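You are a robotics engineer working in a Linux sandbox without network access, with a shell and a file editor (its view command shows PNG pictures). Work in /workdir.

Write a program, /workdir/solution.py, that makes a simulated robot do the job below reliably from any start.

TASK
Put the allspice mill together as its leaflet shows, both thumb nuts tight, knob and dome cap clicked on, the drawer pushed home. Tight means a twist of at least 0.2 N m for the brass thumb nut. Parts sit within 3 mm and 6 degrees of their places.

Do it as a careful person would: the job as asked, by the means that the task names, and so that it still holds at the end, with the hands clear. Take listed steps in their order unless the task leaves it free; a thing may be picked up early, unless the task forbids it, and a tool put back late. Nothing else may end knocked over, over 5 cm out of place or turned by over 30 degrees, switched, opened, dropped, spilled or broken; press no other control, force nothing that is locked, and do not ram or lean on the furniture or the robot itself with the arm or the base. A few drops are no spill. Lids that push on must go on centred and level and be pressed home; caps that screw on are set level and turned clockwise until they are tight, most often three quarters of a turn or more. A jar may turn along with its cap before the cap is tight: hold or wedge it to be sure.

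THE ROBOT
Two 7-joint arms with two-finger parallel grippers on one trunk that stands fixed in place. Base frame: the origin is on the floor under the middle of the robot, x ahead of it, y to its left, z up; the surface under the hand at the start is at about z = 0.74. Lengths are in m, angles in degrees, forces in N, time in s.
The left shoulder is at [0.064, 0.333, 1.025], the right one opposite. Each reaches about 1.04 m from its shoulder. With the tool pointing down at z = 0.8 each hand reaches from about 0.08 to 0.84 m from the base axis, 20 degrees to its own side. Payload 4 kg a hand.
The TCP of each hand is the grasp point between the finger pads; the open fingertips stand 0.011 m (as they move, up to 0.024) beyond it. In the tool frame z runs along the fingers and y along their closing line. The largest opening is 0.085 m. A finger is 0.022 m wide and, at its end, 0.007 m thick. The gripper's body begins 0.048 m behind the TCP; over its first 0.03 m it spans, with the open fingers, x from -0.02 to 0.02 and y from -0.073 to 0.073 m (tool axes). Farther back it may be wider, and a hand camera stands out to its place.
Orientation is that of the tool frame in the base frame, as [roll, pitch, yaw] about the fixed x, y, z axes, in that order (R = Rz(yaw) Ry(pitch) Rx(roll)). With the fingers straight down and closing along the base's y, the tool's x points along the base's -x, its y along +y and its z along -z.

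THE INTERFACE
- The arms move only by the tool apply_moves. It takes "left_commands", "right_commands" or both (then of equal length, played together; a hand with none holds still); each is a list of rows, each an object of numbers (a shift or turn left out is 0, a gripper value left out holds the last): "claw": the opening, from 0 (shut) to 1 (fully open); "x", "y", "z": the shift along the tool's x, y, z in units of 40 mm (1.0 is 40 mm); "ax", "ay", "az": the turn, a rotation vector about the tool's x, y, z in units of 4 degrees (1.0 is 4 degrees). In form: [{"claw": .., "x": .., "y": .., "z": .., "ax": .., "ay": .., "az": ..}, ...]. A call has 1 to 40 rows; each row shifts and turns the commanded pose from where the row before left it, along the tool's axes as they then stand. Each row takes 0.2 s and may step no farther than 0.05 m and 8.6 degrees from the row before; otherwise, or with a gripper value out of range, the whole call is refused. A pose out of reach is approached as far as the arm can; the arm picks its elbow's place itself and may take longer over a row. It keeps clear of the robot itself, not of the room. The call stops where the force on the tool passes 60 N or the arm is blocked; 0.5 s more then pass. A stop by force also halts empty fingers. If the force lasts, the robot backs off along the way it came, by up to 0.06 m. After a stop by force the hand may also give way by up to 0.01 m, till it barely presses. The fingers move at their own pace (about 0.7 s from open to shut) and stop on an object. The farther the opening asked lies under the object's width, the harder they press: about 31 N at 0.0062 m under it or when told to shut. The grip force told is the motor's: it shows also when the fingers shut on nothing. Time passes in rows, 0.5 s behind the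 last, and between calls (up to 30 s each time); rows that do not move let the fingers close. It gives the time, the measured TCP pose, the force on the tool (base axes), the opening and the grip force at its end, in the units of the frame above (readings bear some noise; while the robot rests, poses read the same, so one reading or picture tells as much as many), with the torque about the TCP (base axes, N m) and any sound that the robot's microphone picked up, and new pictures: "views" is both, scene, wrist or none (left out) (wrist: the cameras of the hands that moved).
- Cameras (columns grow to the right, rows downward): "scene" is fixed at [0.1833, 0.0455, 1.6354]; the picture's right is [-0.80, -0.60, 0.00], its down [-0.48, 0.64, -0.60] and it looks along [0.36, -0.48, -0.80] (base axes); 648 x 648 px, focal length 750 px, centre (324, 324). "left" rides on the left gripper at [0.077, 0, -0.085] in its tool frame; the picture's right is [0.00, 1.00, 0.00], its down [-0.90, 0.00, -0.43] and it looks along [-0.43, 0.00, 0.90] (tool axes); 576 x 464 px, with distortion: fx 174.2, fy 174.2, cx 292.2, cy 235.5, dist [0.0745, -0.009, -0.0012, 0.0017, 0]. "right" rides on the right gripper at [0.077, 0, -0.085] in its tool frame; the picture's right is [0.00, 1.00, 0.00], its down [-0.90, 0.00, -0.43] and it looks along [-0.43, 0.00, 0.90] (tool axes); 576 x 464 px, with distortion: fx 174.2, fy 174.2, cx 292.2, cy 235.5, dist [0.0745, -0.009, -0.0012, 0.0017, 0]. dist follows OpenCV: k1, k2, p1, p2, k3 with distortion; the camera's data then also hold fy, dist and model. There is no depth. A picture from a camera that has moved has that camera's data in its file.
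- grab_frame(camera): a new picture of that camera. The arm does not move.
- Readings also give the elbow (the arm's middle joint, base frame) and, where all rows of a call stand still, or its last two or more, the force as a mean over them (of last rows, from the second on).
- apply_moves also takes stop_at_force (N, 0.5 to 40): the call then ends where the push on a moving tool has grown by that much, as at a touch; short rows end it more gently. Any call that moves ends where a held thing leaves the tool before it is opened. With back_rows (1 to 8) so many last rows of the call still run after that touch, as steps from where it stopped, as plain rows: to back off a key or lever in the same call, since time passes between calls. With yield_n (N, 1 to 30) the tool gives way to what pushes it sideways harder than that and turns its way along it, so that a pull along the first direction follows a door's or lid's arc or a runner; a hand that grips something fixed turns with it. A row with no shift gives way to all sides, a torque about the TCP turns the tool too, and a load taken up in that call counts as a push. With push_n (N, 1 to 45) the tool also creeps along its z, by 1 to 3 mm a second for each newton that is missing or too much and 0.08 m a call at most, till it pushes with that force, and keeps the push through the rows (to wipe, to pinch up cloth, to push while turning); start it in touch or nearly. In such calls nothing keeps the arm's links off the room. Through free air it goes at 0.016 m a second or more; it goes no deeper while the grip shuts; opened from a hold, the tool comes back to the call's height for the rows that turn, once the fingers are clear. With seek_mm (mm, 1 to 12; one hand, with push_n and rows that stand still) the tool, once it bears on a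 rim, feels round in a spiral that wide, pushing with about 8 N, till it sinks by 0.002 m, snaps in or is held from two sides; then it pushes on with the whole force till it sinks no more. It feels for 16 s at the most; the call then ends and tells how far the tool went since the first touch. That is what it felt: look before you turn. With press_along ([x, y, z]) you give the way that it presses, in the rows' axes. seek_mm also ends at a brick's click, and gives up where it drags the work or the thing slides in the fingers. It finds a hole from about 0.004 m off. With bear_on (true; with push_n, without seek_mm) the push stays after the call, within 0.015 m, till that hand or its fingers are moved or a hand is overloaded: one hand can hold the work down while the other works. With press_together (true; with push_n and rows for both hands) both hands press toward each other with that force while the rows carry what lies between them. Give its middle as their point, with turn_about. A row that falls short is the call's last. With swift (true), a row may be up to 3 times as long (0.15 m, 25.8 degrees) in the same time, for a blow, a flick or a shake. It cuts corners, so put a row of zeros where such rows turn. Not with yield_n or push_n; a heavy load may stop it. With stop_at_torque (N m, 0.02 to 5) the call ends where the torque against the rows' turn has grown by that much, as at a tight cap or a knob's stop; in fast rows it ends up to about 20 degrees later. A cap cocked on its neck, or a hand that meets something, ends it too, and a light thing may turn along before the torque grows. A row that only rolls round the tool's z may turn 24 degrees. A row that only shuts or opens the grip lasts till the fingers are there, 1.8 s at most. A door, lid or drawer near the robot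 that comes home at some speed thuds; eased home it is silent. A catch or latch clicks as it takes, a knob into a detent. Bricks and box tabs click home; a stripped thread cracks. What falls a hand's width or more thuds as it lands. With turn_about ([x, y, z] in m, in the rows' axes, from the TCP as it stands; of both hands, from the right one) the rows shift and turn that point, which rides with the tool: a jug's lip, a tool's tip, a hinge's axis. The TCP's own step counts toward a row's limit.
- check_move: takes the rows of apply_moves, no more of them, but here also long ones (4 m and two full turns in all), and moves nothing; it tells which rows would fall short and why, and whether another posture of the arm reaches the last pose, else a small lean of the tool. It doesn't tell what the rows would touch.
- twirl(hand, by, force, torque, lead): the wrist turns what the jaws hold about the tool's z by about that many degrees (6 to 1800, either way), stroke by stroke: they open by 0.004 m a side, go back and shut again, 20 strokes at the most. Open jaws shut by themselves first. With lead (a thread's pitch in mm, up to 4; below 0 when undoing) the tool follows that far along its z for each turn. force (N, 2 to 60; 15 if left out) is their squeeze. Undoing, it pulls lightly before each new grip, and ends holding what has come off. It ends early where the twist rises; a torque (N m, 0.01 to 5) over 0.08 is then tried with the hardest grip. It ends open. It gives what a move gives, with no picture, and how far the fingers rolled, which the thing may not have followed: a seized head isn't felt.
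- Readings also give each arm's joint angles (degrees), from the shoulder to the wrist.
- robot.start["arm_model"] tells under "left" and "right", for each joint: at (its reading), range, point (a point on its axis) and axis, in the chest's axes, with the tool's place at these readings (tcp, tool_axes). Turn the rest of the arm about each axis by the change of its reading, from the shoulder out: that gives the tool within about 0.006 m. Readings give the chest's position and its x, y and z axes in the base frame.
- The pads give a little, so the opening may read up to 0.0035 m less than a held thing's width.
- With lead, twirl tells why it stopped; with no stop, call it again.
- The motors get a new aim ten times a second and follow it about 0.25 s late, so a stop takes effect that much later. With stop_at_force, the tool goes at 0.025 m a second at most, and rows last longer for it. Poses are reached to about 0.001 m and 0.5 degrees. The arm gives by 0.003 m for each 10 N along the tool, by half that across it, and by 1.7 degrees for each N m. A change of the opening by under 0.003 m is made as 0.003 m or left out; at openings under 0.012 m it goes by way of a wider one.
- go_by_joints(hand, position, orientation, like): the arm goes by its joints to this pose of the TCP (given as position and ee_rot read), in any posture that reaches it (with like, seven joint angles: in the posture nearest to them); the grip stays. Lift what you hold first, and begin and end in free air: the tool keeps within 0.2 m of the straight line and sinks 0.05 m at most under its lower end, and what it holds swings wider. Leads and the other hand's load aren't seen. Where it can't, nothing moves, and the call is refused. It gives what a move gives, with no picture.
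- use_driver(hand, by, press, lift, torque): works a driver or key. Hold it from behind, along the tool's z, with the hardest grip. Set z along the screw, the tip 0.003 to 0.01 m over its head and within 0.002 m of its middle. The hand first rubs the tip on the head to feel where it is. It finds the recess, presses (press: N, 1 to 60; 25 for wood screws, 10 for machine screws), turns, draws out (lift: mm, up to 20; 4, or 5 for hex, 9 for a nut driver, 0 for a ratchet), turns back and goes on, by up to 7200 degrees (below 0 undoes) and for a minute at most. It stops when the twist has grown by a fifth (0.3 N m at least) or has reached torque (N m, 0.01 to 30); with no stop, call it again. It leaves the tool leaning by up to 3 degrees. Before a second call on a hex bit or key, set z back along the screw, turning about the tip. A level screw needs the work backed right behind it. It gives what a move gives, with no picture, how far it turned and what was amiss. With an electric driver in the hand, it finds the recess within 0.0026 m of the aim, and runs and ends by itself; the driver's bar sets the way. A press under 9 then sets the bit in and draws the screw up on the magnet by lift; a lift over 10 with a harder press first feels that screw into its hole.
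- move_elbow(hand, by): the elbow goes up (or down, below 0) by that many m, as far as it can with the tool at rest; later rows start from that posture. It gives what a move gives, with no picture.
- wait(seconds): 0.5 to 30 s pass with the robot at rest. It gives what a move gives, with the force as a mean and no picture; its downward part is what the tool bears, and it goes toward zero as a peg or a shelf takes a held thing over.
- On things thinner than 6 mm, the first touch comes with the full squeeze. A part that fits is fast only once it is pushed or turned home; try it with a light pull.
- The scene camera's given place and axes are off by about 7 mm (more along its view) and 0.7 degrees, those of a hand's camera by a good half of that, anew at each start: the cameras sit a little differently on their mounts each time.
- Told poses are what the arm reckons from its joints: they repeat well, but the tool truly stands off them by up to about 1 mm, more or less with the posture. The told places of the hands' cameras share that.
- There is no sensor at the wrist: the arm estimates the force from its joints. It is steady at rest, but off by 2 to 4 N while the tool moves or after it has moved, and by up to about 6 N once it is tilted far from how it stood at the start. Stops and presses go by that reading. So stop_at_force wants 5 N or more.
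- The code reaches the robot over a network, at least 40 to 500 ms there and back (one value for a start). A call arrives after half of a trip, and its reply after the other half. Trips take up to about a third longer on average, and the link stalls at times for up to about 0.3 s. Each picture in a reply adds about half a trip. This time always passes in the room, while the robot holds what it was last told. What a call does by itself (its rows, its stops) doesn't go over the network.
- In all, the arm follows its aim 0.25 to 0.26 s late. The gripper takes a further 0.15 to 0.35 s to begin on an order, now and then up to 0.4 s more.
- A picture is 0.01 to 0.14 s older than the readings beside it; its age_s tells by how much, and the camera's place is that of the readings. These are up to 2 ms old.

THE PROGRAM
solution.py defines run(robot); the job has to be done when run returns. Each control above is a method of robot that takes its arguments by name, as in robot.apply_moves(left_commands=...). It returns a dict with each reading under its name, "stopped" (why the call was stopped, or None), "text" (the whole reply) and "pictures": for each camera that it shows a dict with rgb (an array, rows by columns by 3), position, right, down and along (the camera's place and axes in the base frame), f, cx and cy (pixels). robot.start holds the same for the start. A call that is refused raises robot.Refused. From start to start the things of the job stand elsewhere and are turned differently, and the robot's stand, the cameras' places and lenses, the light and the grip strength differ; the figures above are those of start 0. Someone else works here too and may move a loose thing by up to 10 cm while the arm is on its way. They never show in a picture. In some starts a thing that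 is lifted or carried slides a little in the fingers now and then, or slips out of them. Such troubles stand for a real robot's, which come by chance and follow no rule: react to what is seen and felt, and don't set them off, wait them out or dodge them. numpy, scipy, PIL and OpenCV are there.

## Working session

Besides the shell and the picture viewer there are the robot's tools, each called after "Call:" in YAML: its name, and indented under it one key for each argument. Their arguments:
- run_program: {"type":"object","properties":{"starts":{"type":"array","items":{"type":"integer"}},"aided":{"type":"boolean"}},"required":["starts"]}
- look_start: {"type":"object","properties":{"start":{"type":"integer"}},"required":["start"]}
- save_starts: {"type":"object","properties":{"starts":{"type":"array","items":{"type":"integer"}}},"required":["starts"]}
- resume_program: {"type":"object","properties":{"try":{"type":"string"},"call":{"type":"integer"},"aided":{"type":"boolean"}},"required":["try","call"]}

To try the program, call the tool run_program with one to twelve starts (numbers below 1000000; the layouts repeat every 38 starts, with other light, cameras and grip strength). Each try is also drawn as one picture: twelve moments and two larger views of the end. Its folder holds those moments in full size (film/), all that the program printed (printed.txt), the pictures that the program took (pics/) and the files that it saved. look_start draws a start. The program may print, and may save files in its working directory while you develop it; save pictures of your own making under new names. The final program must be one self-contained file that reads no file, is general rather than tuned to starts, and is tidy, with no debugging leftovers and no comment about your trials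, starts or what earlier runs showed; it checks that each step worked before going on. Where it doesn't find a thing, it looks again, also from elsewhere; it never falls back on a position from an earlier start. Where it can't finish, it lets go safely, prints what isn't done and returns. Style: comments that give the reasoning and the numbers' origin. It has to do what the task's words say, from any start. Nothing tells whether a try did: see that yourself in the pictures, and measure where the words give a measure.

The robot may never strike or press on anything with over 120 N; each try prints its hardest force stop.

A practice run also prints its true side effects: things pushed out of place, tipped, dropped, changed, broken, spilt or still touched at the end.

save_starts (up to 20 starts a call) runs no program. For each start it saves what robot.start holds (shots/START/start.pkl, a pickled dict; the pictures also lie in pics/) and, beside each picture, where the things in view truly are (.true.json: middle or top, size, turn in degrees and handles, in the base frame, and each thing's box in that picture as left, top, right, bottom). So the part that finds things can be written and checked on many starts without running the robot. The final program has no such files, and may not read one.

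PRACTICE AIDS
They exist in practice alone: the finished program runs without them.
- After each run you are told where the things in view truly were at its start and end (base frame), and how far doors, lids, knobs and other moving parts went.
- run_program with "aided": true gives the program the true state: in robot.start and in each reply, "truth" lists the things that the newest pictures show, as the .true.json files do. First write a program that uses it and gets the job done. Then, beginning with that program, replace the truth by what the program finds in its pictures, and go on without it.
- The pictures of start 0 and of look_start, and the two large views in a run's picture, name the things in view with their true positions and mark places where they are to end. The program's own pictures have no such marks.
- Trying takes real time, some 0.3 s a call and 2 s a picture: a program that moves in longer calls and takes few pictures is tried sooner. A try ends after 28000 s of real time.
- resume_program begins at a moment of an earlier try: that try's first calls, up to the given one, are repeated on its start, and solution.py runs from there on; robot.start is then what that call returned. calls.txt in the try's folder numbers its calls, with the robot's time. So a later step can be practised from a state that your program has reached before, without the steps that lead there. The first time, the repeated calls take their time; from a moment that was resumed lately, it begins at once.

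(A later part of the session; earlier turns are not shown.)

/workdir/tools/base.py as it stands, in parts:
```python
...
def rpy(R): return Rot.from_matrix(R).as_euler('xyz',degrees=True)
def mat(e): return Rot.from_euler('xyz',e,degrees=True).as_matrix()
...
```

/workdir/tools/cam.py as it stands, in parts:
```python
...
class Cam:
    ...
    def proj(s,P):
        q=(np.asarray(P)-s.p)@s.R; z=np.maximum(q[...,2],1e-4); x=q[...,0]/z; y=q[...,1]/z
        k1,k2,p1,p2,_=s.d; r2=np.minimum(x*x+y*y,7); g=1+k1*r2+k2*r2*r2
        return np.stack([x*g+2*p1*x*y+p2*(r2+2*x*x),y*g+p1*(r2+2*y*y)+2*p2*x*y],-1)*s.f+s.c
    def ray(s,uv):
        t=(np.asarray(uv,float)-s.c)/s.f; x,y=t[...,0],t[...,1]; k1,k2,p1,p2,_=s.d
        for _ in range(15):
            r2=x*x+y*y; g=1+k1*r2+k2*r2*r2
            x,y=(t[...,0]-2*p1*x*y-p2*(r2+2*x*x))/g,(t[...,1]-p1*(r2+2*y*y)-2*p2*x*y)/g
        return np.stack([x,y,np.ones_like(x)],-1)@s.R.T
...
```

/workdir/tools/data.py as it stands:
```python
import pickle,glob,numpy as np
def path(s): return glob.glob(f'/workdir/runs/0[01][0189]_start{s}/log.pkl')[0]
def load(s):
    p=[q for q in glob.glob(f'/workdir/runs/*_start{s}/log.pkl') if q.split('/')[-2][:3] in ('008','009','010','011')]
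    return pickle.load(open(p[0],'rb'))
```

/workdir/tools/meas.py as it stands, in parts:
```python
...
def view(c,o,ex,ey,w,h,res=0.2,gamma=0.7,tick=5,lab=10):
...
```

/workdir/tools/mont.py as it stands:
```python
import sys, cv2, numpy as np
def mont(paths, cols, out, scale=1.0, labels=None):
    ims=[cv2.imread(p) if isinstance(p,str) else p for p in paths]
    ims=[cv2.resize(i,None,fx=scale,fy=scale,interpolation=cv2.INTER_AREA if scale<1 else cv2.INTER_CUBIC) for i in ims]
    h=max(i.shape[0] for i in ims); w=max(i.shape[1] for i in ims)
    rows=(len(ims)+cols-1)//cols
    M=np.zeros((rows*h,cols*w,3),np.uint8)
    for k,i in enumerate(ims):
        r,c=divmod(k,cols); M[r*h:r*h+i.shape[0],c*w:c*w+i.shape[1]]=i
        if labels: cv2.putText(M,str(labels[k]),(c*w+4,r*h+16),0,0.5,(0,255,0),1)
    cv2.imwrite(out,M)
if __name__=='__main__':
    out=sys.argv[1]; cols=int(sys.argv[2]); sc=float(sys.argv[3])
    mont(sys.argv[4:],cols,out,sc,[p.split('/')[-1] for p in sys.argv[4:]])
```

View /workdir/tmp/a.png

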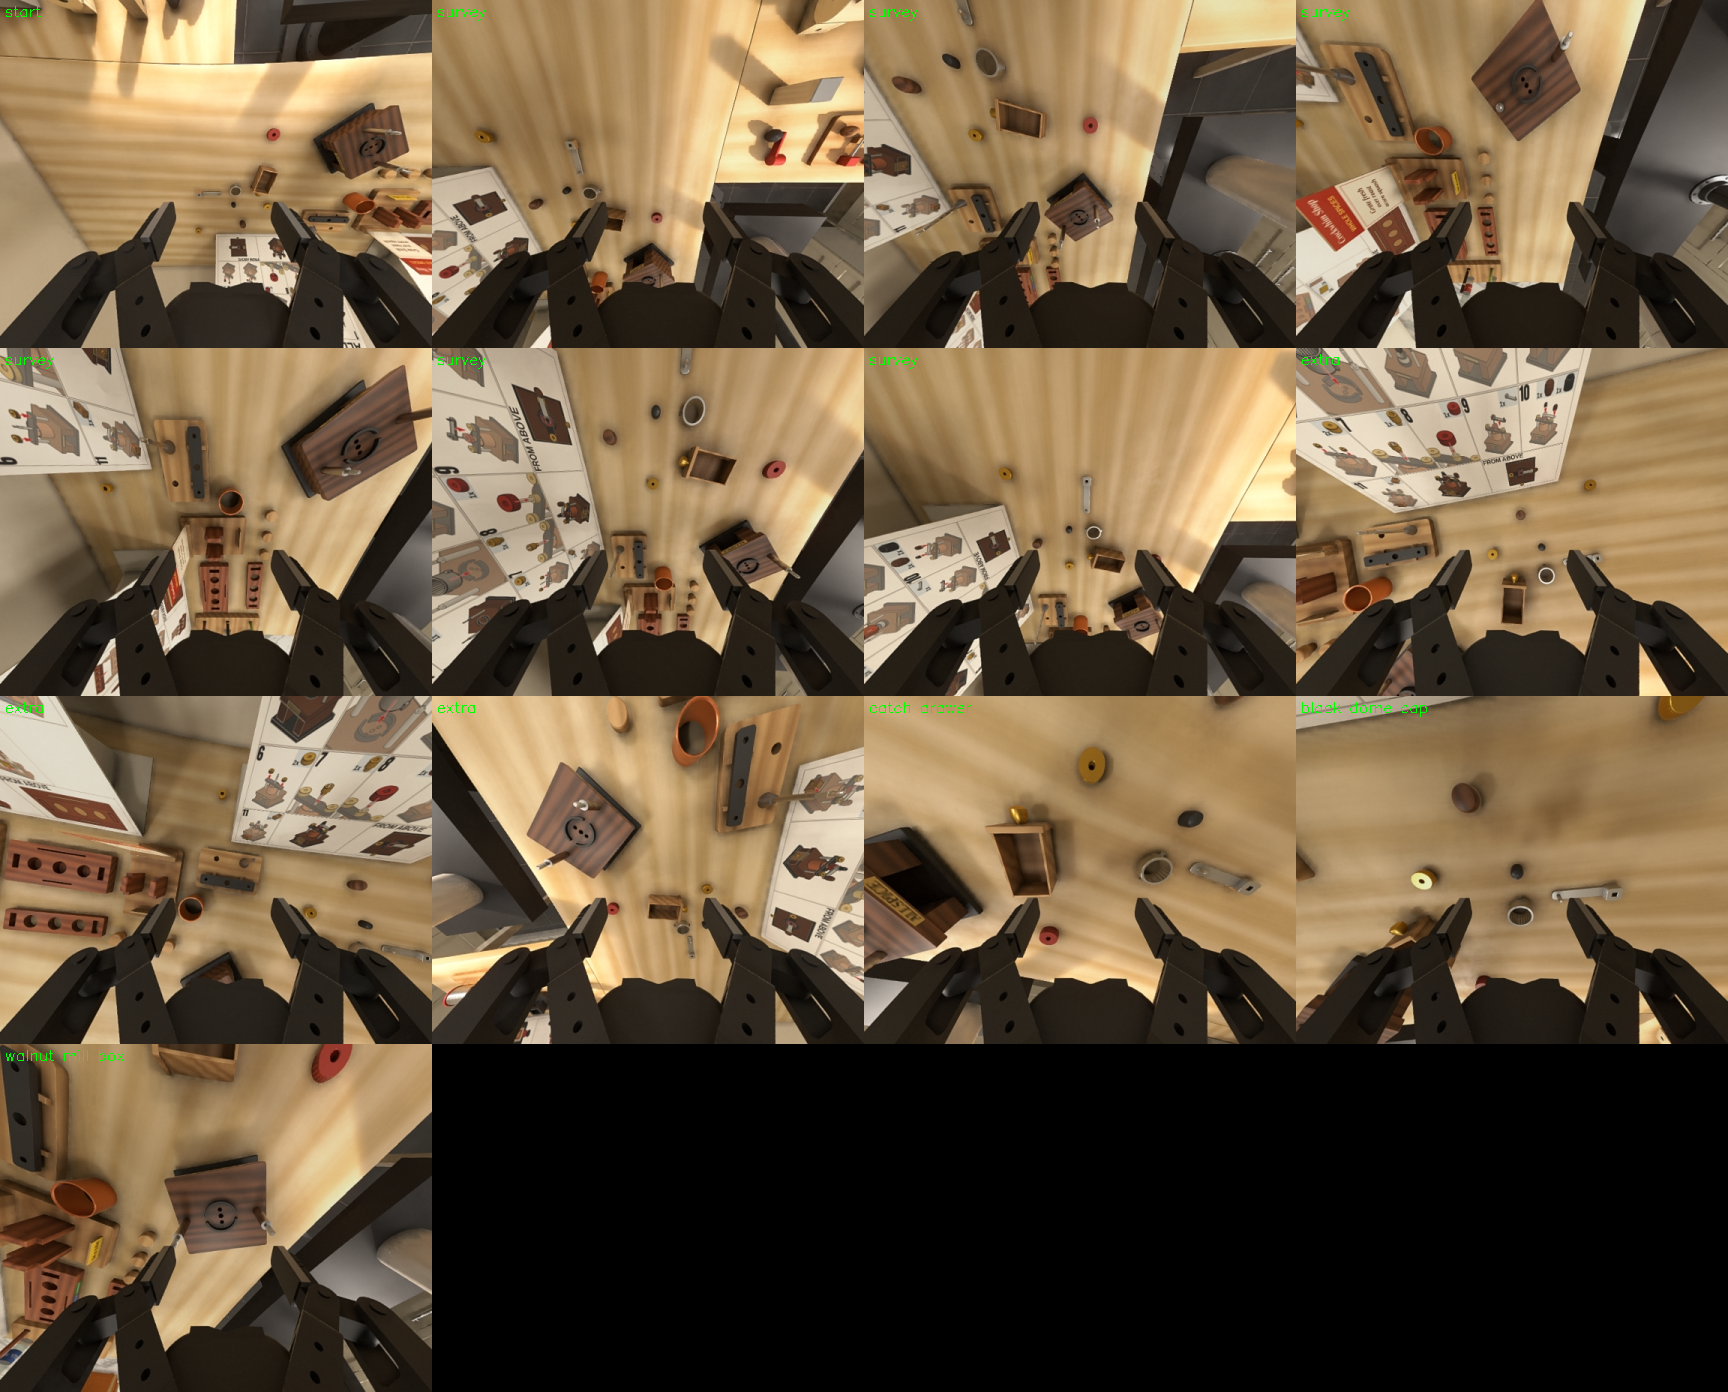

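```bash
cd /workdir; cat > tools/ba1.py <<'E'
import sys; sys.path.insert(0,'/workdir/tools')
from cam import *
from data import load
import pickle
from scipy.optimize import least_squares
cv2.setNumThreads(1)
sift=cv2.SIFT_create(contrastThreshold=0.02,enable_precise_upscale=True)
bf=cv2.BFMatcher()
def res(ca,cb,a,b):
    ra=ca.ray(a); rb=cb.ray(b); ra/=np.linalg.norm(ra,axis=1)[:,None]; rb/=np.linalg.norm(rb,axis=1)[:,None]
    t=cb.p-ca.p; t/=np.linalg.norm(t)
    na=np.cross(t,ra); nb=np.cross(t,rb)
    return (na*rb).sum(1)/np.sqrt((na**2).sum(1)+(nb**2).sum(1))*174
out={}
for s in range(int(sys.argv[1]),38,2):
    log=load(s)
    pics=[r['pictures']['right'] for t,r in log]
    g=np.array([p['rgb'].max(2) for p in pics]); mask=cv2.erode((np.percentile(g,80,axis=0)>90).astype(np.uint8),np.ones((13,13),np.uint8))
    K=[]
    for p in pics:
        k,d=sift.detectAndCompute(cv2.cvtColor(p['rgb'],cv2.COLOR_RGB2GRAY),mask)
        ok=[i for i,a in enumerate(k) if a.size<8]
        K.append((np.array([k[i].pt for i in ok]),d[ok]))
    pairs=[]
    for i in range(len(pics)):
        for j in range(i):
            m=[a for a,b in bf.knnMatch(K[i][1],K[j][1],k=2) if a.distance<0.7*b.distance]
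            if len(m)<8: continue
            a=K[i][0][[x.queryIdx for x in m]]; b=K[j][0][[x.trainIdx for x in m]]
            e=res(Cam(pics[i]),Cam(pics[j]),a,b); ok=abs(e)<6
            if ok.sum()>6: pairs.append((i,j,a[ok],b[ok]))
    def f(c):
        C=[Cam(p,c) for p in pics]
        return np.concatenate([res(C[i],C[j],a,b) for i,j,a,b in pairs])
    o=least_squares(f,np.zeros(6),loss='cauchy',f_scale=0.3,x_scale=.001)
    out[s]=o.x
    print(s,len(o.fun),np.round(o.x[:3]*1000,2),np.round(np.degrees(o.x[3:6]),3),round(np.median(abs(o.fun)),3),pics[0]['f'],pics[0]['cx'],pics[0]['cy'],pics[0]['dist'],flush=True)
pickle.dump(out,open(f'/workdir/tmp/ba_{sys.argv[1]}.pkl','wb'))
E
export OMP_NUM_THREADS=1; python3 tools/ba1.py 0 > tmp/ba0.txt & python3 tools/ba1.py 1 > tmp/ba1.txt; wait; sort -n tmp/ba0.txt tmp/ba1.txt | cut -c1-150
python3 -c "
import pickle
d={**pickle.load(open('tmp/ba_0.pkl','rb')),**pickle.load(open('tmp/ba_1.pkl','rb'))}; pickle.dump(d,open('tmp/ba.pkl','wb'))"
```

```text
0 478 [-1.09 -1.42  1.56] [-0.011 -0.023  0.463] 0.289 174.2 292.2 235.5 [ 0.0745 -0.009  -0.0012  0.0017  0.    ]
1 437 [-2.18  1.1  -6.38] [0.236 0.098 0.018] 0.267 174.2 292.2 235.5 [ 0.0745 -0.009  -0.0012  0.0017  0.    ]
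2 341 [-4.52  0.9  -3.2 ] [-0.585  0.082  0.03 ] 0.289 174.2 292.2 235.5 [ 0.0745 -0.009  -0.0012  0.0017  0.    ]
3 475 [ 1.99  0.74 -3.59] [ 0.007  0.003 -0.088] 0.259 174.2 292.2 235.5 [ 0.0745 -0.009  -0.0012  0.0017  0.    ]
4 391 [-1.17  0.14 -9.84] [-0.277  0.002  0.454] 0.226 174.2 292.2 235.5 [ 0.0745 -0.009  -0.0012  0.0017  0.    ]
5 371 [-2.67  2.22  2.86] [0.05  0.131 0.303] 0.22 174.2 292.2 235.5 [ 0.0745 -0.009  -0.0012  0.0017  0.    ]
6 328 [ 3.04  2.3  -3.61] [ 0.045 -0.16   0.149] 0.179 174.2 292.2 235.5 [ 0.0745 -0.009  -0.0012  0.0017  0.    ]
7 319 [0.28 1.72 4.02] [-0.355 -0.351 -0.027] 0.211 174.2 292.2 235.5 [ 0.0745 -0.009  -0.0012  0.0017  0.    ]
8 311 [ 1.44 -1.74 -5.78] [-0.167  0.051 -0.632] 0.207 174.2 292.2 235.5 [ 0.0745 -0.009  -0.0012  0.0017  0.    ]
9 276 [-0.76  0.74  7.84] [ 0.032  0.315 -0.112] 0.263 174.2 292.2 235.5 [ 0.0745 -0.009  -0.0012  0.0017  0.    ]
10 259 [  4.06   6.48 -11.07] [-0.463  0.087  0.143] 0.215 174.2 292.2 235.5 [ 0.0745 -0.009  -0.0012  0.0017  0.    ]
11 359 [1.03 0.72 8.66] [-0.007 -0.367 -0.142] 0.371 174.2 292.2 235.5 [ 0.0745 -0.009  -0.0012  0.0017  0.    ]
12 441 [ 3.3   1.83 -1.79] [-0.141 -0.352  0.176] 0.272 174.2 292.2 235.5 [ 0.0745 -0.009  -0.0012  0.0017  0.    ]
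13 295 [ 3.17 -2.03 -6.66] [-0.305 -0.109 -0.2  ] 0.202 174.2 292.2 235.5 [ 0.0745 -0.009  -0.0012  0.0017  0.    ]
14 412 [3.32 7.1  2.52] [-0.063 -0.067 -0.36 ] 0.287 174.2 292.2 235.5 [ 0.0745 -0.009  -0.0012  0.0017  0.    ]
15 471 [-1.42  0.08  5.86] [-0.405  0.12   0.212] 0.238 174.2 292.2 235.5 [ 0.0745 -0.009  -0.0012  0.0017  0.    ]
16 354 [-1.46  0.45 -4.52] [-0.044  0.392 -0.079] 0.228 174.2 292.2 235.5 [ 0.0745 -0.009  -0.0012  0.0017  0.    ]
17 479 [ 1.86 -4.64 14.86] [-0.406 -0.085 -0.121] 0.19 174.2 292.2 235.5 [ 0.0745 -0.009  -0.0012  0.0017  0.    ]
18 477 [-1.66  3.24  0.36] [-0.129  0.04   0.327] 0.256 174.2 292.2 235.5 [ 0.0745 -0.009  -0.0012  0.0017  0.    ]
19 269 [-1.88 -1.69 -0.94] [-0.288  0.452 -0.617] 0.229 174.2 292.2 235.5 [ 0.0745 -0.009  -0.0012  0.0017  0.    ]
20 289 [ 0.38  2.56 -2.59] [ 0.111  0.114 -0.373] 0.259 174.2 292.2 235.5 [ 0.0745 -0.009  -0.0012  0.0017  0.    ]
21 318 [-2.38  2.33  6.12] [ 0.339 -0.084 -0.475] 0.348 174.2 292.2 235.5 [ 0.0745 -0.009  -0.0012  0.0017  0.    ]
22 460 [-2.11 -1.35  1.68] [-0.617  0.245  0.083] 0.223 174.2 292.2 235.5 [ 0.0745 -0.009  -0.0012  0.0017  0.    ]
23 326 [ -0.18   0.34 -11.42] [ 0.344  0.371 -0.368] 0.478 174.2 292.2 235.5 [ 0.0745 -0.009  -0.0012  0.0017  0.    ]
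24 347 [-1.43 -1.32  3.57] [-0.085 -0.423  0.171] 0.198 174.2 292.2 235.5 [ 0.0745 -0.009  -0.0012  0.0017  0.    ]
25 379 [-2.11  1.61  1.04] [ 0.277 -0.042 -0.321] 0.254 174.2 292.2 235.5 [ 0.0745 -0.009  -0.0012  0.0017  0.    ]
26 477 [ 0.17 -1.79 -0.65] [-0.049 -0.1    0.069] 0.228 174.2 292.2 235.5 [ 0.0745 -0.009  -0.0012  0.0017  0.    ]
27 272 [-5.01  3.72 -5.29] [-0.225 -0.019  0.285] 0.285 174.2 292.2 235.5 [ 0.0745 -0.009  -0.0012  0.0017  0.    ]
28 415 [-1.05  1.47 -0.09] [ 0.143 -0.174 -0.134] 0.256 174.2 292.2 235.5 [ 0.0745 -0.009  -0.0012  0.0017  0.    ]
29 395 [-0.37 -2.04 -0.57] [-0.188  0.271 -0.456] 0.194 174.2 292.2 235.5 [ 0.0745 -0.009  -0.0012  0.0017  0.    ]
30 303 [ 5.3  -0.34 -3.15] [ 0.631 -0.029  0.559] 0.163 174.2 292.2 235.5 [ 0.0745 -0.009  -0.0012  0.0017  0.    ]
31 239 [-0.69 -0.4  -3.66] [0.038 0.105 0.347] 0.278 174.2 292.2 235.5 [ 0.0745 -0.009  -0.0012  0.0017  0.    ]
32 390 [-1.79 -1.62 -4.44] [ 0.055 -0.301 -0.212] 0.183 174.2 292.2 235.5 [ 0.0745 -0.009  -0.0012  0.0017  0.    ]
33 277 [0.71 0.67 2.9 ] [ 0.363  0.299 -0.139] 0.389 174.2 292.2 235.5 [ 0.0745 -0.009  -0.0012  0.0017  0.    ]
34 375 [0.5  0.17 1.74] [ 0.081 -0.115 -0.084] 0.271 174.2 292.2 235.5 [ 0.0745 -0.009  -0.0012  0.0017  0.    ]
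35 188 [2.58 1.75 0.33] [ 0.277 -0.233 -0.152] 0.187 174.2 292.2 235.5 [ 0.0745 -0.009  -0.0012  0.0017  0.    ]
36 503 [5.64 1.8  6.25] [-0.326 -0.021 -0.2  ] 0.258 174.2 292.2 235.5 [ 0.0745 -0.009  -0.0012  0.0017  0.    ]
37 396 [-1.06  0.27 -0.16] [0.022 0.119 0.098] 0.175 174.2 292.2 235.5 [ 0.0745 -0.009  -0.0012  0.0017  0.    ]
```

```bash
cd /workdir; cat > tmp/g1.py <<'E'
import sys; sys.path.insert(0,'/workdir/tools')
from base import *; from cam import *; from data import *
log=pickle.load(open('runs/005_start17/log.pkl','rb'))
cal=np.array([0.00104796,-0.00303945,0.01258722,-0.00663479,0.00041489,-0.00168511])
print([ (r['right_width']) for t,r in log][:40])
ims=np.array([r['pictures']['right']['rgb'] for t,r in log if r['right_width']>0.084])
m=np.percentile(ims,70,axis=0)
r=log[5][1]; c=Cam(r['pictures']['right'],cal); p=np.array(r['right_position']); R=mat(r['right_ee_rot'])
S=5; x0,y0=130,240
im=cv2.resize(np.clip((m[y0:464,x0:460,::-1]/255)**0.55*255,0,255).astype(np.uint8),None,fx=S,fy=S,interpolation=cv2.INTER_CUBIC)
def ln(a,b,col=(0,255,0)):
    P=np.linspace(a,b,12)/1000; uv=c.proj(p+P@R.T)
    for u,v in uv: cv2.circle(im,(int((u-x0+.5)*S),int((v-y0+.5)*S)),1,col,-1)
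for s in (1,-1):
    w=42.55
    ln([11,s*w,10.8],[-11,s*w,10.8]); ln([11,s*w,10.8],[11,s*(w+7),10.8]); ln([-11,s*w,10.8],[-11,s*w,-26.7]); ln([11,s*w,10.8],[11,s*w,-26.7]); ln([11,s*(w+7),10.8],[11,s*(w+7),-10]);
    ln([11,s*w,-26.7],[-11,s*w,-26.7])
ln([20,-30,-48],[20,30,-48],(0,0,255))
cv2.imwrite('tmp/a.png',im)
E
python3 tmp/g1.py
```

```text
[0.0852, 0.0852, 0.0852, 0.0852, 0.0852, 0.0852, 0.0852, 0.0852, 0.0852, 0.0852, 0.0852, 0.0852, 0.0852, 0.0852, 0.0852, 0.0852, 0.0852, 0.0852, 0.0852, 0.0852, 0.0852, 0.0852, 0.0852, 0.0852, 0.0852, 0.0852, 0.0852, 0.0852, 0.0852, 0.0852, 0.0852, 0.0852, 0.0852, 0.0852, 0.0852]
```

View /workdir/tmp/a.png

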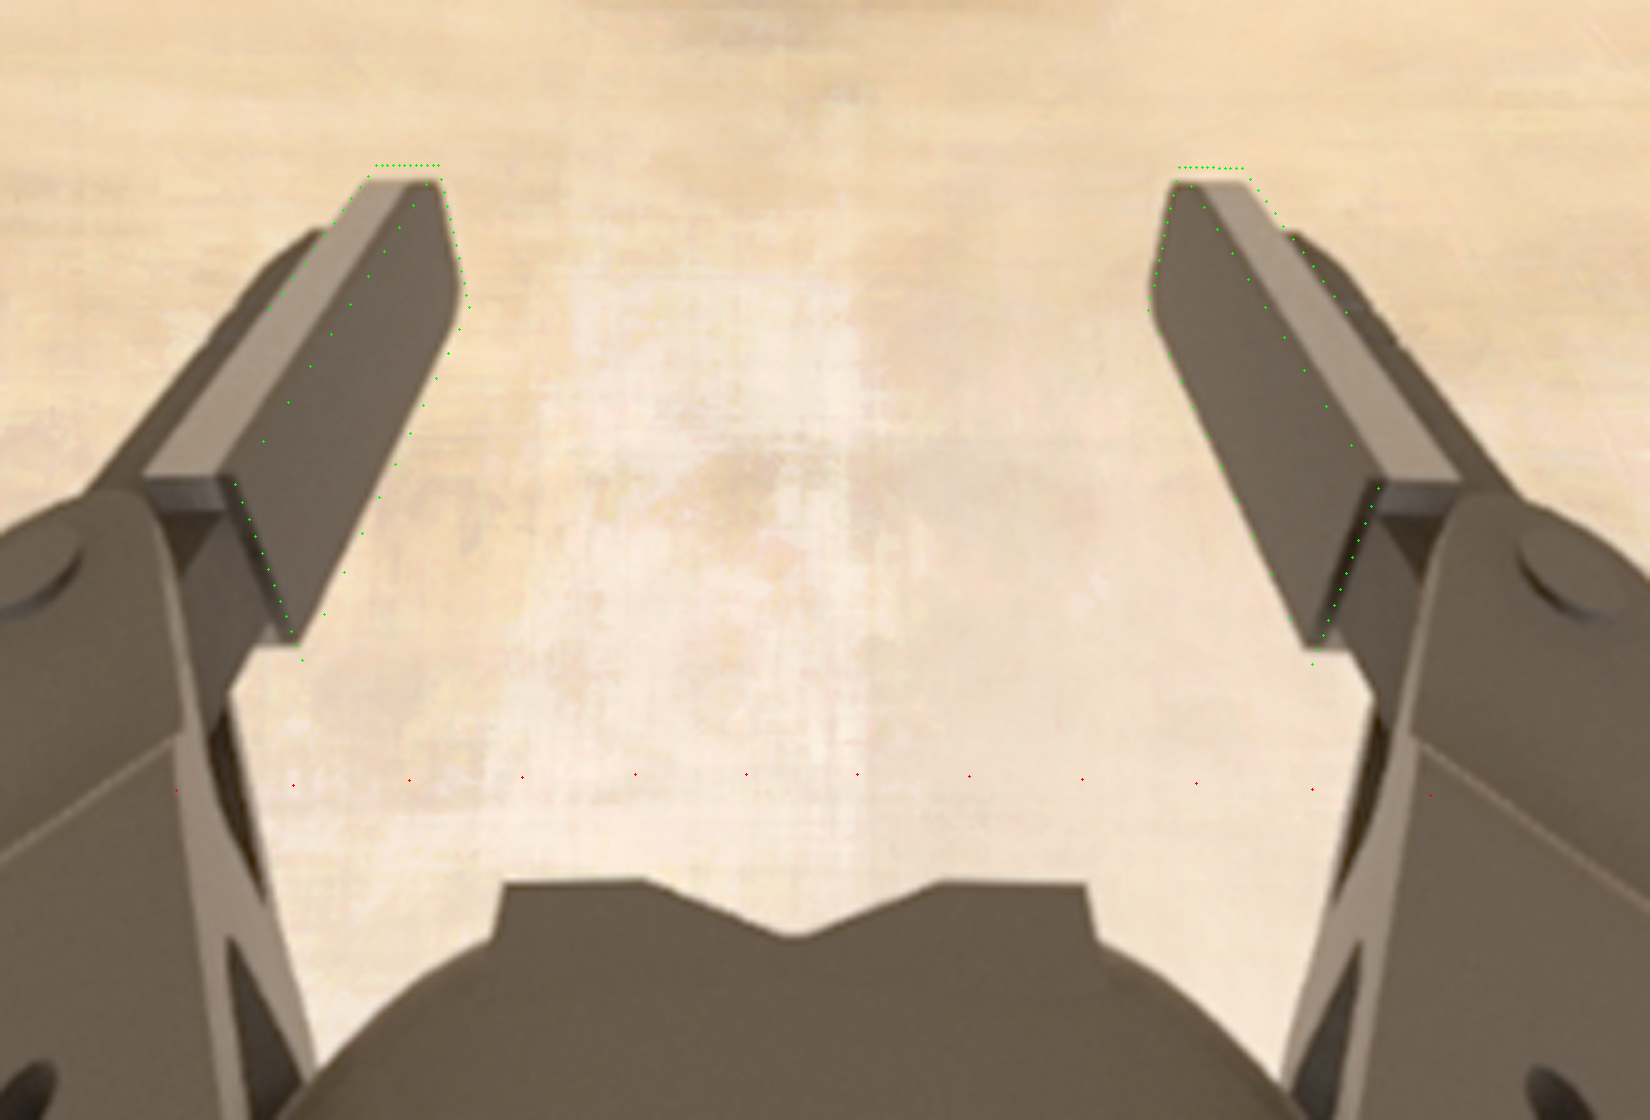

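```bash
cd /workdir; cat > tmp/g2.py <<'E'
import sys; sys.path.insert(0,'/workdir/tools')
from base import *; from cam import *; from data import *
np.set_printoptions(precision=2,suppress=True,linewidth=170)
for s in (3,24,30,11,5,17,20):
    log=load(s); A=[];b=[];E=[]
    for t,r in log:
        pic=r['pictures']['right']; R=mat(r['right_ee_rot']); Rc=np.array([pic['right'],pic['down'],pic['along']]).T
        E.append(rpy(R.T@Rc))
        A.append(np.c_[R,np.eye(3)]); b.append((np.array(pic['position'])-r['right_position'])*1000)
    A=np.concatenate(A);b=np.concatenate(b); x=np.linalg.lstsq(A,b,rcond=None)[0]
    print(s,x,(A@x-b).reshape(-1,3).std(0),np.mean(E,0),np.std(E,0))
    x=np.linalg.lstsq(A[:,:3],b,rcond=None)[0]; print('   ',x,(A[:,:3]@x-b).reshape(-1,3).std(0))
print({k:v for k,v in pic.items() if k!='rgb'}); print(r['right_position'],r['right_ee_rot'])
print(log[0][1]['arm_model']['right'])
E
python3 tmp/g2.py
```

```text
3 [ 76.92   0.07 -84.86  -0.33   0.7   -0.78] [0.11 0.12 0.14] [-25.47   0.05  90.  ] [0.07 0.06 0.03]
    [ 76.55  -0.01 -84.11] [0.22 0.29 0.15]
24 [ 76.87  -0.04 -84.5    0.26   0.52  -0.37] [0.13 0.18 0.15] [-25.49  -0.02  90.01] [0.04 0.04 0.03]
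    [ 76.69  -0.3  -84.12] [0.22 0.25 0.15]
30 [ 76.8    0.01 -84.67   0.56  -0.11  -0.47] [0.14 0.17 0.13] [-25.49   0.01  90.06] [0.04 0.03 0.02]
    [ 76.95  -0.17 -84.17] [0.23 0.23 0.12]
11 [ 76.84   0.12 -85.01  -0.39  -0.17  -0.72] [0.14 0.18 0.12] [-25.45  -0.04  89.97] [0.07 0.06 0.03]
    [ 76.75   0.32 -84.32] [0.23 0.23 0.12]
5 [ 76.91   0.05 -84.59   0.63  -0.22  -0.56] [0.17 0.18 0.07] [-25.51  -0.01  90.  ] [0.04 0.03 0.04]
    [ 77.08  -0.07 -83.99] [0.24 0.23 0.1 ]
17 [ 76.93  -0.03 -85.18  -0.28   0.76  -1.16] [0.11 0.07 0.17] [-25.47  -0.01  89.97] [0.03 0.03 0.02]
    [ 76.55  -0.17 -84.05] [0.3  0.22 0.18]
20 [ 76.84   0.   -84.58   0.7    0.26  -0.41] [0.16 0.09 0.12] [-25.45  -0.    90.04] [0.03 0.05 0.02]
    [ 76.91  -0.31 -84.14] [0.3  0.16 0.13]
{'position': array([ 0.43, -0.46,  0.91]), 'right': array([-0.37, -0.93, -0.  ]), 'down': array([-0.84,  0.34,  0.43]), 'along': array([-0.4 ,  0.16, -0.9 ]), 'f': 174.2, 'cx': 292.2, 'cy': 235.5, 'fy': 174.2, 'dist': array([ 0.07, -0.01, -0.  ,  0.  ,  0.  ]), 'model': 'radial', 'age_s': 0.033}
[0.3558, -0.4331, 0.8288] [-179.9, 0.3, -21.9]
{'at': [11.41, 18.77, 53.93, 77.49, -15.07, 91.07, -139.3], 'range': [[-175.0, 175.0], [-126.0, 126.0], [-175.0, 175.0], [2.0, 145.0], [-175.0, 175.0], [-117.0, 117.0], [-175.0, 175.0]], 'point': [[0.06, -0.33, -0.1284], [0.0611, -0.3353, 0.0], [0.1287, -0.3281, 0.1992], [0.1991, -0.3101, 0.3967], [0.3611, -0.4414, 0.3993], [0.4415, -0.5103, 0.4014], [0.4418, -0.5104, 0.2339]], 'axis': [[0.0, 0.0, 1.0], [-0.1978, 0.9803, 0.0], [-0.3154, -0.0636, -0.9468], [0.6338, 0.7285, -0.2601], [-0.7578, 0.6521, -0.0201], [0.6523, 0.758, -0.0001], [-0.001, 0.001, 1.0]], 'slides': [False, False, False, False, False, False, False], 'tcp': [0.4419, -0.5105, 0.0919], 'tool_axes': [[-1.0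, 0.0002, -0.001], [0.0003, 1.0, -0.001], [0.001, -0.001, -1.0]]}
```

```bash
cd /workdir; mkdir -p src
cat > src/a_geometry.py <<'E'
import itertools

import cv2
import numpy as np
from scipy.spatial.transform import Rotation

cv2.setNumThreads(1)

# ---------------------------------------------------------------------------
# Poses: 4 x 4 matrices, in millimetres and degrees
# ---------------------------------------------------------------------------

UP = np.array([0.0, 0.0, 1.0])


def pose(place=(0, 0, 0), turn=(0, 0, 0)):
    """A pose from a place and a rotation vector."""
    T = np.eye(4)
    T[:3, :3] = cv2.Rodrigues(np.radians(np.asarray(turn, float)))[0]
    T[:3, 3] = place
    return T


def flat(x=0.0, y=0.0, z=0.0, yaw=0.0):
    """The pose of something that stands upright."""
    return pose((x, y, z), (0, 0, yaw))


def inv(T):
    return np.linalg.inv(T)


def apply(T, points):
    return np.asarray(points, float) @ T[:3, :3].T + T[:3, 3]


def moved(T, shift):
    return pose(shift) @ T


def turn_of(T):
    return np.degrees(Rotation.from_matrix(T[:3, :3]).as_rotvec())


def yaw_of(T):
    return np.degrees(np.arctan2(T[1, 0], T[0, 0]))


def lean_of(T):
    return np.degrees(np.arccos(np.clip(T[2, 2], -1, 1)))


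def wrap(angle, period=360):
    return (angle + period / 2) % period - period / 2


def norm(v):
    return np.linalg.norm(v, axis=-1)


def apart(A, B):
    """How far two poses lie from each other, seen from above."""
    return norm(A[:2, 3] - B[:2, 3])


# ---------------------------------------------------------------------------
# Solids: they tell how far a point is from them, and where a camera sees edges
# ---------------------------------------------------------------------------

def line(a, b, step):
    """Points along a straight edge and its direction; the rounded ends are left out."""
    a, b = np.array(a, float), np.array(b, float)
    length = norm(b - a)
    share = (np.arange(n := max(int(length / step), 1)) + 1) / (n + 1)
    return np.hstack([a + share[:, None] * (b - a), np.tile((b - a) / length, (n, 1))])


class Block:
    def __init__(self, x, y, z):
        self.spans = x, y, z
        self.middle = np.mean(self.spans, axis=1)
        self.half = np.abs(np.diff(self.spans)[:, 0]) / 2

    def distance(self, points):
        out = np.abs(points - self.middle) - self.half
        return np.maximum(np.maximum(out[..., 0], out[..., 1]), out[..., 2])

    def corners(self):
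        return np.array(list(itertools.product(*self.spans)), float)

    def edges(self, eye, step):
        return [line(a, b, step) for a, b in itertools.combinations(self.corners(), 2) if np.sum(a != b) == 1]


class Lathe:
    """A turned shape, given by (radius, height) pairs from the foot up."""

    def __init__(self, *profile, at=(0, 0)):
        self.r, self.z = np.array(profile, float).T
        self.at = np.array([*at, 0.0])

    def distance(self, points):
        x, y, z = np.moveaxis(points - self.at, -1, 0)
        return np.maximum(np.hypot(x, y) - np.interp(z, self.z, self.r), np.maximum(self.z[0] - z, z - self.z[-1]))

    def corners(self):
        a = np.radians(np.arange(0, 360, 30))
        return np.vstack([np.c_[r * np.cos(a), r * np.sin(a), z + 0 * a] for r, z in zip(self.r, self.z)]) + self.at

    def edges(self, eye, step):
        ex, ey, ez = eye - self.at
        off, bearing = max(np.hypot(ex, ey), 1e-3), np.arctan2(ey, ex)
        sides = np.c_[np.diff(self.z), -np.diff(self.r)]
        normals = np.vstack([(0, -1), sides / norm(sides)[:, None], (0, 1)])
        found = []
        for i, (r, z) in enumerate(zip(self.r, self.z)):
            # A rim shows if it is sharp, or where the surface turns away from the eye.
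            a = np.linspace(0, 2 * np.pi, max(int(2 * np.pi * r / step), 10), endpoint=False)
            c, s = np.cos(bearing + a), np.sin(bearing + a)
            below, above = (nr * (off * np.cos(a) - r) + nz * (ez - z) > 0 for nr, nz in normals[i:i + 2])
            shows = (below != above) | (normals[i] @ normals[i + 1] < 0.75)
            found.append(np.c_[r * c, r * s, z + 0 * a, -s, c, 0 * a][shows])
            # The flank above it shows along the two lines that the eye grazes.
            nr, nz = normals[i + 1]
            if nr > 0 and abs(graze := (nr * r - nz * (ez - z)) / (nr * off)) < 1:
                for b in (bearing - np.arccos(graze), bearing + np.arccos(graze)):
                    ends = [(self.r[j] * np.cos(b), self.r[j] * np.sin(b), self.z[j]) for j in (i, i + 1)]
                    found.append(line(*ends, step))
        return [e + np.r_[self.at, 0, 0, 0] for e in found]


def cylinder(r, z0, z1, at=(0, 0)):
    return Lathe((r, z0), (r, z1), at=at)


class Shape:
    """Solids with holes taken out of them."""

    def __init__(self, *solids, holes=()):
        self.solids, self.holes = solids, holes
        self.points = np.vstack([s.corners() for s in solids])
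        self.height = self.points[:, 2].max()
        self.radius = norm(self.points[:, :2]).max()

    def distance(self, points):
        d = np.min([s.distance(points) for s in self.solids], axis=0)
        for hole in self.holes:
            d = np.maximum(d, -hole.distance(points))
        return d

    def hides(self, points, eye):
        """Which of the points lie behind this shape, found by walking their lines of sight."""
        way = (eye - points) / norm(eye - points)[:, None]
        size = np.hypot(self.radius, self.height)
        walked = np.maximum(-np.sum(points * way, axis=1) - size, 0.6)
        hidden = np.zeros(len(points), bool)
        going = np.flatnonzero(norm(np.cross(points, way)) < size)
        while len(going):
            at = points[going] + walked[going, None] * way[going]
            d = self.distance(at)
            hidden[going] = d < -0.1
            walked[going] += np.maximum(d, 0.6 + walked[going] / 20)
            going = going[(d >= -0.1) & (np.sum(at * way[going], axis=1) < size)]
        return hidden

    def edges(self, eye, step):
        """Points on the edges that show from the eye, each with the edge's direction."""
        e = np.vstack([e for s in (*self.solids, *self.holes) for e in s.edges(eye, step)])
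        e = e[np.abs(self.distance(e[:, :3])) < 0.05]
        return e[~self.hides(e[:, :3], eye)]
E
cat > src/b_parts.py <<'E'


# ---------------------------------------------------------------------------
# The mill's parts, measured in the hand camera's pictures; z = 0 is each part's foot
# ---------------------------------------------------------------------------

def around(half):
    return -half, half


def make_shapes(d):
    return dict(
        box=Shape(Block(around(d['bx']), around(d['by']), (0, d['bh'])),
                  Block(around(d['wx']), around(d['wy']), (d['bh'], d['sz'])),
                  Block(around(d['sx']), around(d['sy']), (d['sz'], d['top'])),
                  cylinder(d['cr'], d['top'], d['top'] + d['ch']),
                  *[cylinder(r, z0, z1, at=(x, 0)) for x in around(d['px']) for r, z0, z1 in ((d['pr'], d['top'], d['pz']), (d['tr'], d['pz'], d['tz']))],
                  holes=[cylinder(d['ci'], d['top'], d['top'] + d['ch']), Block(around(30), around(d['slot']), (d['top'], d['top'] + d['ch'])),
                         *[cylinder(d['hr'], 56, d['top'], at=(0, y)) for y in (-d['hy'], 0, d['hy'])],
                         Block(around(d['ox']), (-d['wy'], 30), (d['bh'], d['oz']))]),
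        burr=Shape(cylinder(d['ur'], 0, d['uh']), Block(around(d['ul']), around(d['uw']), (0, d['uz'])), holes=[cylinder(d['ui'], 0, d['uh'])]),
        hopper=Shape(cylinder(d['or'], 0, d['oh']), holes=[cylinder(d['oi'], 0, d['oh'])]),
        nut=Shape(cylinder(d['nr'], 0, d['nh']), holes=[cylinder(d['ni'], 0, d['nh'])]),
        ring=Shape(cylinder(d['rr'], 0, d['rh']), holes=[cylinder(d['ri'], 0, d['rh'])]),
        bush=Shape(cylinder(d['hs'], 0, d['hz']), cylinder(d['hf'], d['hz'], d['hh']), holes=[cylinder(d['hi'], 0, d['hh'])]),
        cap=Shape(Lathe((d['c0'], 0), (d['c1'], 6), (d['c2'], 11), (d['c3'], 14), (d['c4'], 16.5), (1.5, d['ct']))),
        knob=Shape(Lathe((d['k0'], 0), (d['k1'], 6), (d['k2'], 12), (d['k3'], 18), (d['k4'], 23), (d['k5'], 26.5), (2, d['kt']))),
        crank=Shape(Block(around(d['ax']), around(d['ay']), (0, d['ah'])), Block((d['ax'], d['al']), around(d['aw']), (d['a0'], d['a1'])),
                    cylinder(d['ar'], d['a1'], d['at'], at=(d['ap'], 0)), holes=[Block(around(d['aq']), around(d['aq']), (0, d['ah']))]),
        bridge=Shape(Block(around(d['gx']), around(d['gy']), (0, d['gh'])),
                     holes=[cylinder(r, 0, d['gh'], at=(x, 0)) for x, r in ((-d['gp'], d['gr']), (0, d['gm']), (d['gp'], d['gr']))]),
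        spindle=Shape(cylinder(d['e0'], 0, d['e1']), Lathe((d['e2'], d['e1']), (d['e3'], d['e4'])), cylinder(d['e5'], d['e4'], d['e6']),
                      Block(around(d['e7']), around(d['e7']), (d['e6'], d['e8'])), cylinder(d['e9'], d['e8'], d['ea'])),
        drawer=Shape(Block(around(d['dx']), (d['d1'], d['d2']), (0, d['dh'])), Block(around(d['df']), (d['d0'], d['d1']), (0, d['dg'])),
                     holes=[Block(around(d['di']), (d['d3'], d['d4']), (3, d['dh']))]),
    )


DIMS = dict(bx=70, by=70, bh=11, wx=58, wy=58, sz=54, sx=65, sy=62, top=68, cr=24, ch=6, px=52, pr=6, pz=114, tr=3, tz=133, ci=20.5, slot=4,
            hr=3, hy=10, ox=27, oz=51, ur=20, uh=20, ul=24, uw=3.5, uz=6, ui=16.5, oh=46, oi=24.5, nr=13, nh=14, ni=3.2, rr=17, rh=14, ri=4.4,
            hs=6, hz=8, hf=9.5, hh=20, hi=4.3, c0=9, c1=9, c2=8.7, c3=7.4, c4=5, ct=18, k0=8, k1=9.5, k2=11.5, k3=12.5, k4=10.8, k5=7, kt=28,
            ax=10, ay=10, ah=13, al=81, aw=7.5, a0=0, a1=5, ar=3, at=19, ap=72, aq=3.3, gx=66, gy=12, gh=8, gp=52, gr=3.5, gm=6.5,
            e0=3, e1=12, e2=12.5, e3=6, e4=32, e5=4, e6=91, e7=3, e8=105, e9=2.5, ea=117.5,
            dx=25.5, d0=-34, d1=-27, d2=53, dh=36, df=29, dg=40, di=22.5, d3=-24, d4=50, **{'or': 28.5})
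SHAPES = make_shapes(DIMS)
E
cat > src/c_camera.py <<'E'


# ---------------------------------------------------------------------------
# The gripper and its camera
# ---------------------------------------------------------------------------

OPEN = 85.0
# Where the camera is told to sit on the tool (columns: the picture's right, down, along).
TOLD_MOUNT = pose((76.9, 0, -85), (0, -25.48, 0)) @ flat(yaw=90)


def fingertip(width):
    """How far the fingertips stand beyond the TCP: the fingers swing on 57 mm links."""
    return np.sqrt(57 ** 2 - (width / 2 - 5.6) ** 2) - 32.5


def gripper_blocks(width):
    """Pads, finger backs, links and body in the tool frame, at this opening."""
    y, z = width / 2, fingertip(width)
    blocks = [Block(around(20), around(max(y + 31, 61)), (-95, -48))]
    for s in (-1, 1):
        blocks += [Block(around(11), (s * y, s * (y + 7)), (z - 38, z)),
                   Block(around(12), (s * (y + 5), s * (y + 14)), (z - 38, z - 11)),
                   Block(around(14), (s * (y + 5), s * (y + 22)), (z - 45, z - 26)),
                   Block(around(20), (s * (y + 1), s * (y + 31)), (-48, z - 38))]
    return blocks


class View:
    """One picture of the hand camera, with the tool's pose and the camera's place on the tool."""

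    def __init__(self, picture, width, mount=TOLD_MOUNT):
        told = np.eye(4)
        axes = np.array([picture['right'], picture['down'], picture['along']]).T
        told[:3, :3] = Rotation.from_matrix(axes).as_matrix()
        told[:3, 3] = np.asarray(picture['position']) * 1000
        self.tool = told @ inv(TOLD_MOUNT)
        self.mount, self.width = mount, width
        self.rgb = np.asarray(picture['rgb'])
        self.focal = np.array([picture['f'], picture.get('fy', picture['f'])])
        self.centre = np.array([picture['cx'], picture['cy']])
        self.dist = np.asarray(picture.get('dist', np.zeros(5)), float)

    @property
    def camera(self):
        return self.tool @ self.mount

    def pixels(self, points):
        """Where points that are given in the camera's frame show in the picture."""
        x, y = np.moveaxis(points[..., :2] / np.maximum(points[..., 2:], 1), -1, 0)
        k1, k2, p1, p2, _ = self.dist
        r2 = np.minimum(x * x + y * y, 6)  # 6 lies beyond the picture's corners
        gain = 1 + k1 * r2 + k2 * r2 * r2
        return np.stack([x * gain + 2 * p1 * x * y + p2 * (r2 + 2 * x * x),
                         y * gain + p1 * (r2 + 2 * y * y) + 2 * p2 * x * y], -1) * self.focal + self.centre

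    def project(self, points):
        return self.pixels(apply(inv(self.camera), points))

    def free(self):
        """1 where the picture shows the room, 0 on the gripper and along the border."""
        mask = np.zeros(self.rgb.shape[:2], np.uint8)
        mask[4:-4, 4:-4] = 1
        for block in gripper_blocks(self.width):
            hull = cv2.convexHull(self.pixels(apply(inv(self.mount), block.corners())).astype(np.int32))
            cv2.fillConvexPoly(mask, hull, 0)
        return cv2.erode(mask, np.ones((5, 5), np.uint8))


def sample(image, uv, how=cv2.INTER_LINEAR):
    """The image's values at a table of pixel places."""
    return cv2.remap(image, uv.astype(np.float32), None, how)


def edge_field(rgb):
    """Per pixel a complex number: its angle is twice the edge normal's, its size goes to 1 at clear edges.

    Contrast is taken as a ratio, so shade and sun count alike; wood grain stays well under the 0.05 a pixel
    at which the size is one half."""
    level = np.log(rgb.astype(np.float32) + 25)
    gx, gy = (cv2.Scharr(level, cv2.CV_32F, dx, 1 - dx, scale=1 / 32) for dx in (1, 0))
    xx, yy, xy = (cv2.transform(p, np.full((1, 3), 1 / 3)) for p in (gx * gx, gy * gy, gx * gy))
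    return np.dstack([xx - yy, 2 * xy]) / (xx + yy + 0.05 ** 2)[..., None]


# ---------------------------------------------------------------------------
# Fitting shapes to the edges in pictures
# ---------------------------------------------------------------------------

class Outline:
    """The edges that a shape at about a known pose shows in one view."""

    def __init__(self, view, shape, T, hidden_by=(), held=False):
        self.view = view
        eye = view.camera[:3, 3]
        self.scale = (inv(view.camera) @ T)[2, 3] / view.focal[0]  # mm a pixel
        e = shape.edges(apply(inv(T), eye), max(1.5 * self.scale, 0.8))
        points = apply(T, e[:, :3])
        shows = np.ones(len(e), bool)
        for other, where in hidden_by:
            shows &= ~other.hides(apply(inv(where), points), apply(inv(where), eye))
        free = np.ones(view.rgb.shape[:2], np.uint8) if held else view.free()
        if len(e):
            shows &= sample(free, view.project(points)[None], cv2.INTER_NEAREST)[0] > 0
        self.points, self.along = e[shows, :3], e[shows, 3:]
        self.share = shows.mean() if len(e) else 0.0

    def pixels(self, T, mount=None):
        camera = self.view.camera if mount is None else self.view.tool @ mount
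        return self.view.pixels(apply(inv(camera) @ T, self.points))

    def normals(self, T):
        d = self.view.project(apply(T, self.points + 0.1 * self.along)) - self.pixels(T)
        return d[:, ::-1] * (1, -1) / np.maximum(norm(d), 1e-9)[:, None]


def nearest_edges(rgb, uv, normals, reach):
    """How far along each normal the best edge lies (pixels), and how clear it is (0 to 1)."""
    steps = np.arange(-reach - 0.75, reach + 0.8, 0.25)
    profile = sample(rgb.astype(np.float32), uv[:, None] + steps[:, None] * normals[:, None], cv2.INTER_CUBIC)
    slope = norm(profile[:, 4:] - profile[:, :-4])
    left, middle, right, steps = slope[:, :-2], slope[:, 1:-1], slope[:, 2:], steps[3:-3]
    peaks = np.where((middle > left) & (middle >= right), middle, 0)
    best = np.argmax(peaks / (1 + (2 * steps / reach) ** 2), axis=1)
    left, middle, right, peak = (a[np.arange(len(uv)), best] for a in (left, middle, right, peaks))
    between = (right - left) / np.maximum(2 * (2 * middle - left - right), 1e-6)
    contrast = peak / (profile[np.arange(len(uv)), best + 3].mean(axis=1) + 25)
    return steps[best] + 0.25 * np.clip(between, -1, 1), contrast ** 2 / (contrast ** 2 + 0.1 ** 2)
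E
cat > tools/build.py <<'E'
import glob,sys
def source(extra=()):
    return ''.join(open(f).read() for f in sorted(glob.glob('/workdir/src/[a-y]_*.py'))+list(extra))
if __name__=='__main__':
    open('/workdir/mill.py','w').write(source())
    if len(sys.argv)>1: open('/workdir/solution.py','w').write(source(sys.argv[2:]))
E
cat > tools/viz.py <<'E'
import sys; sys.path.insert(0,'/workdir'); sys.path.insert(0,'/workdir/tools')
import mill
from mill import *
import pickle
from mont import mont
from data import load
np.set_printoptions(precision=2,suppress=True,linewidth=170)
NAMES={'walnut mill box':'box','ring burr':'burr','burr spindle':'spindle','copper hopper':'hopper','iron bridge':'bridge','brass bush':'bush','red grind ring':'ring','steel crank':'crank','catch drawer':'drawer','brass thumb nut':'nut','black dome cap':'cap','walnut crank knob':'knob'}
def tpose(t):
    n=NAMES[t['name']]; c=np.array(t['centre'])*1000
    T=flat(c[0],c[1],t['foot_top_z'][0]*1000,t['yaw'])
    if n=='crank': T=T@flat(-35.5)
    return n,T
def truths(r): return [tpose(t) for t in r.get('truth') or [] if t['name'] in NAMES]
def calmount(c): return TOLD_MOUNT@pose(np.array(c[:3])*1000,np.degrees(c[3:6]))
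def mkview(r,mount=TOLD_MOUNT): return View(r['pictures']['right'],r['right_width']*1000,mount)
def crop(view,uvs,size=300,gamma=0.7,pad=6,cols=((0,255,0),(255,0,255),(255,255,0),(0,0,255)),both=False):
    a=np.vstack(uvs[:1]); lo=a.min(0)-pad; hi=a.max(0)+pad; c=(lo+hi)/2; S=size/(hi-lo).max()
    M=np.array([[S,0,size/2-c[0]*S],[0,S,size/2-c[1]*S]])
    im=cv2.warpAffine(view.rgb[...,::-1].copy(),M,(size,size),flags=cv2.INTER_CUBIC)
    im=(255*(im/255.)**gamma).astype(np.uint8); raw=im.copy()
    for uv,col in zip(uvs,cols):
        for p in uv@M[:,:2].T+M[:,2]:
            if abs(p).max()<5000: cv2.circle(im,(int(round(p[0]*4)),int(round(p[1]*4))),3,col,-1,cv2.LINE_AA,2)
    return np.hstack([raw,im]) if both else im
E
python3 tools/build.py; cat > tmp/g3.py <<'E'
import sys; sys.path.insert(0,'/workdir/tools')
from viz import *
import time
log=pickle.load(open('runs/005_start17/log.pkl','rb'))
M=calmount([0.00104796,-0.00303945,0.01258722,-0.00663479,0.00041489,-0.00168511])
ims=[];lab=[]
for name in sys.argv[1].split(','):
    c=[]
    for k,(t,r) in enumerate(log):
        v=mkview(r,M)
        for n,T in truths(r):
            if n==name:
                o=Outline(v,mill.SHAPES[n],T)
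                e=v.camera[:3,3]-T[:3,3]
                if o.share>0.95 and o.scale>0: c.append((o.scale,np.degrees(np.arctan2(norm(e[:2]),e[2])),k,v,o,T))
    c.sort(key=lambda a:a[0])
    for lo,hi in ((0,35),(35,52),(52,90)):
        for s,a,k,v,o,T in [q for q in c if lo<=q[1]<hi][:1]:
            ims.append(crop(v,[o.pixels(T)],int(sys.argv[2]),both=True)); lab.append(f'{name} {k} {s:.2f} {a:.0f}')
mont(ims,3,'tmp/a.png',1,lab)
E
time python3 tmp/g3.py nut,bush,cap,knob,burr,ring 280
```

```text
real	0m1.444s
user	0m1.434s
sys	0m0.115s
```

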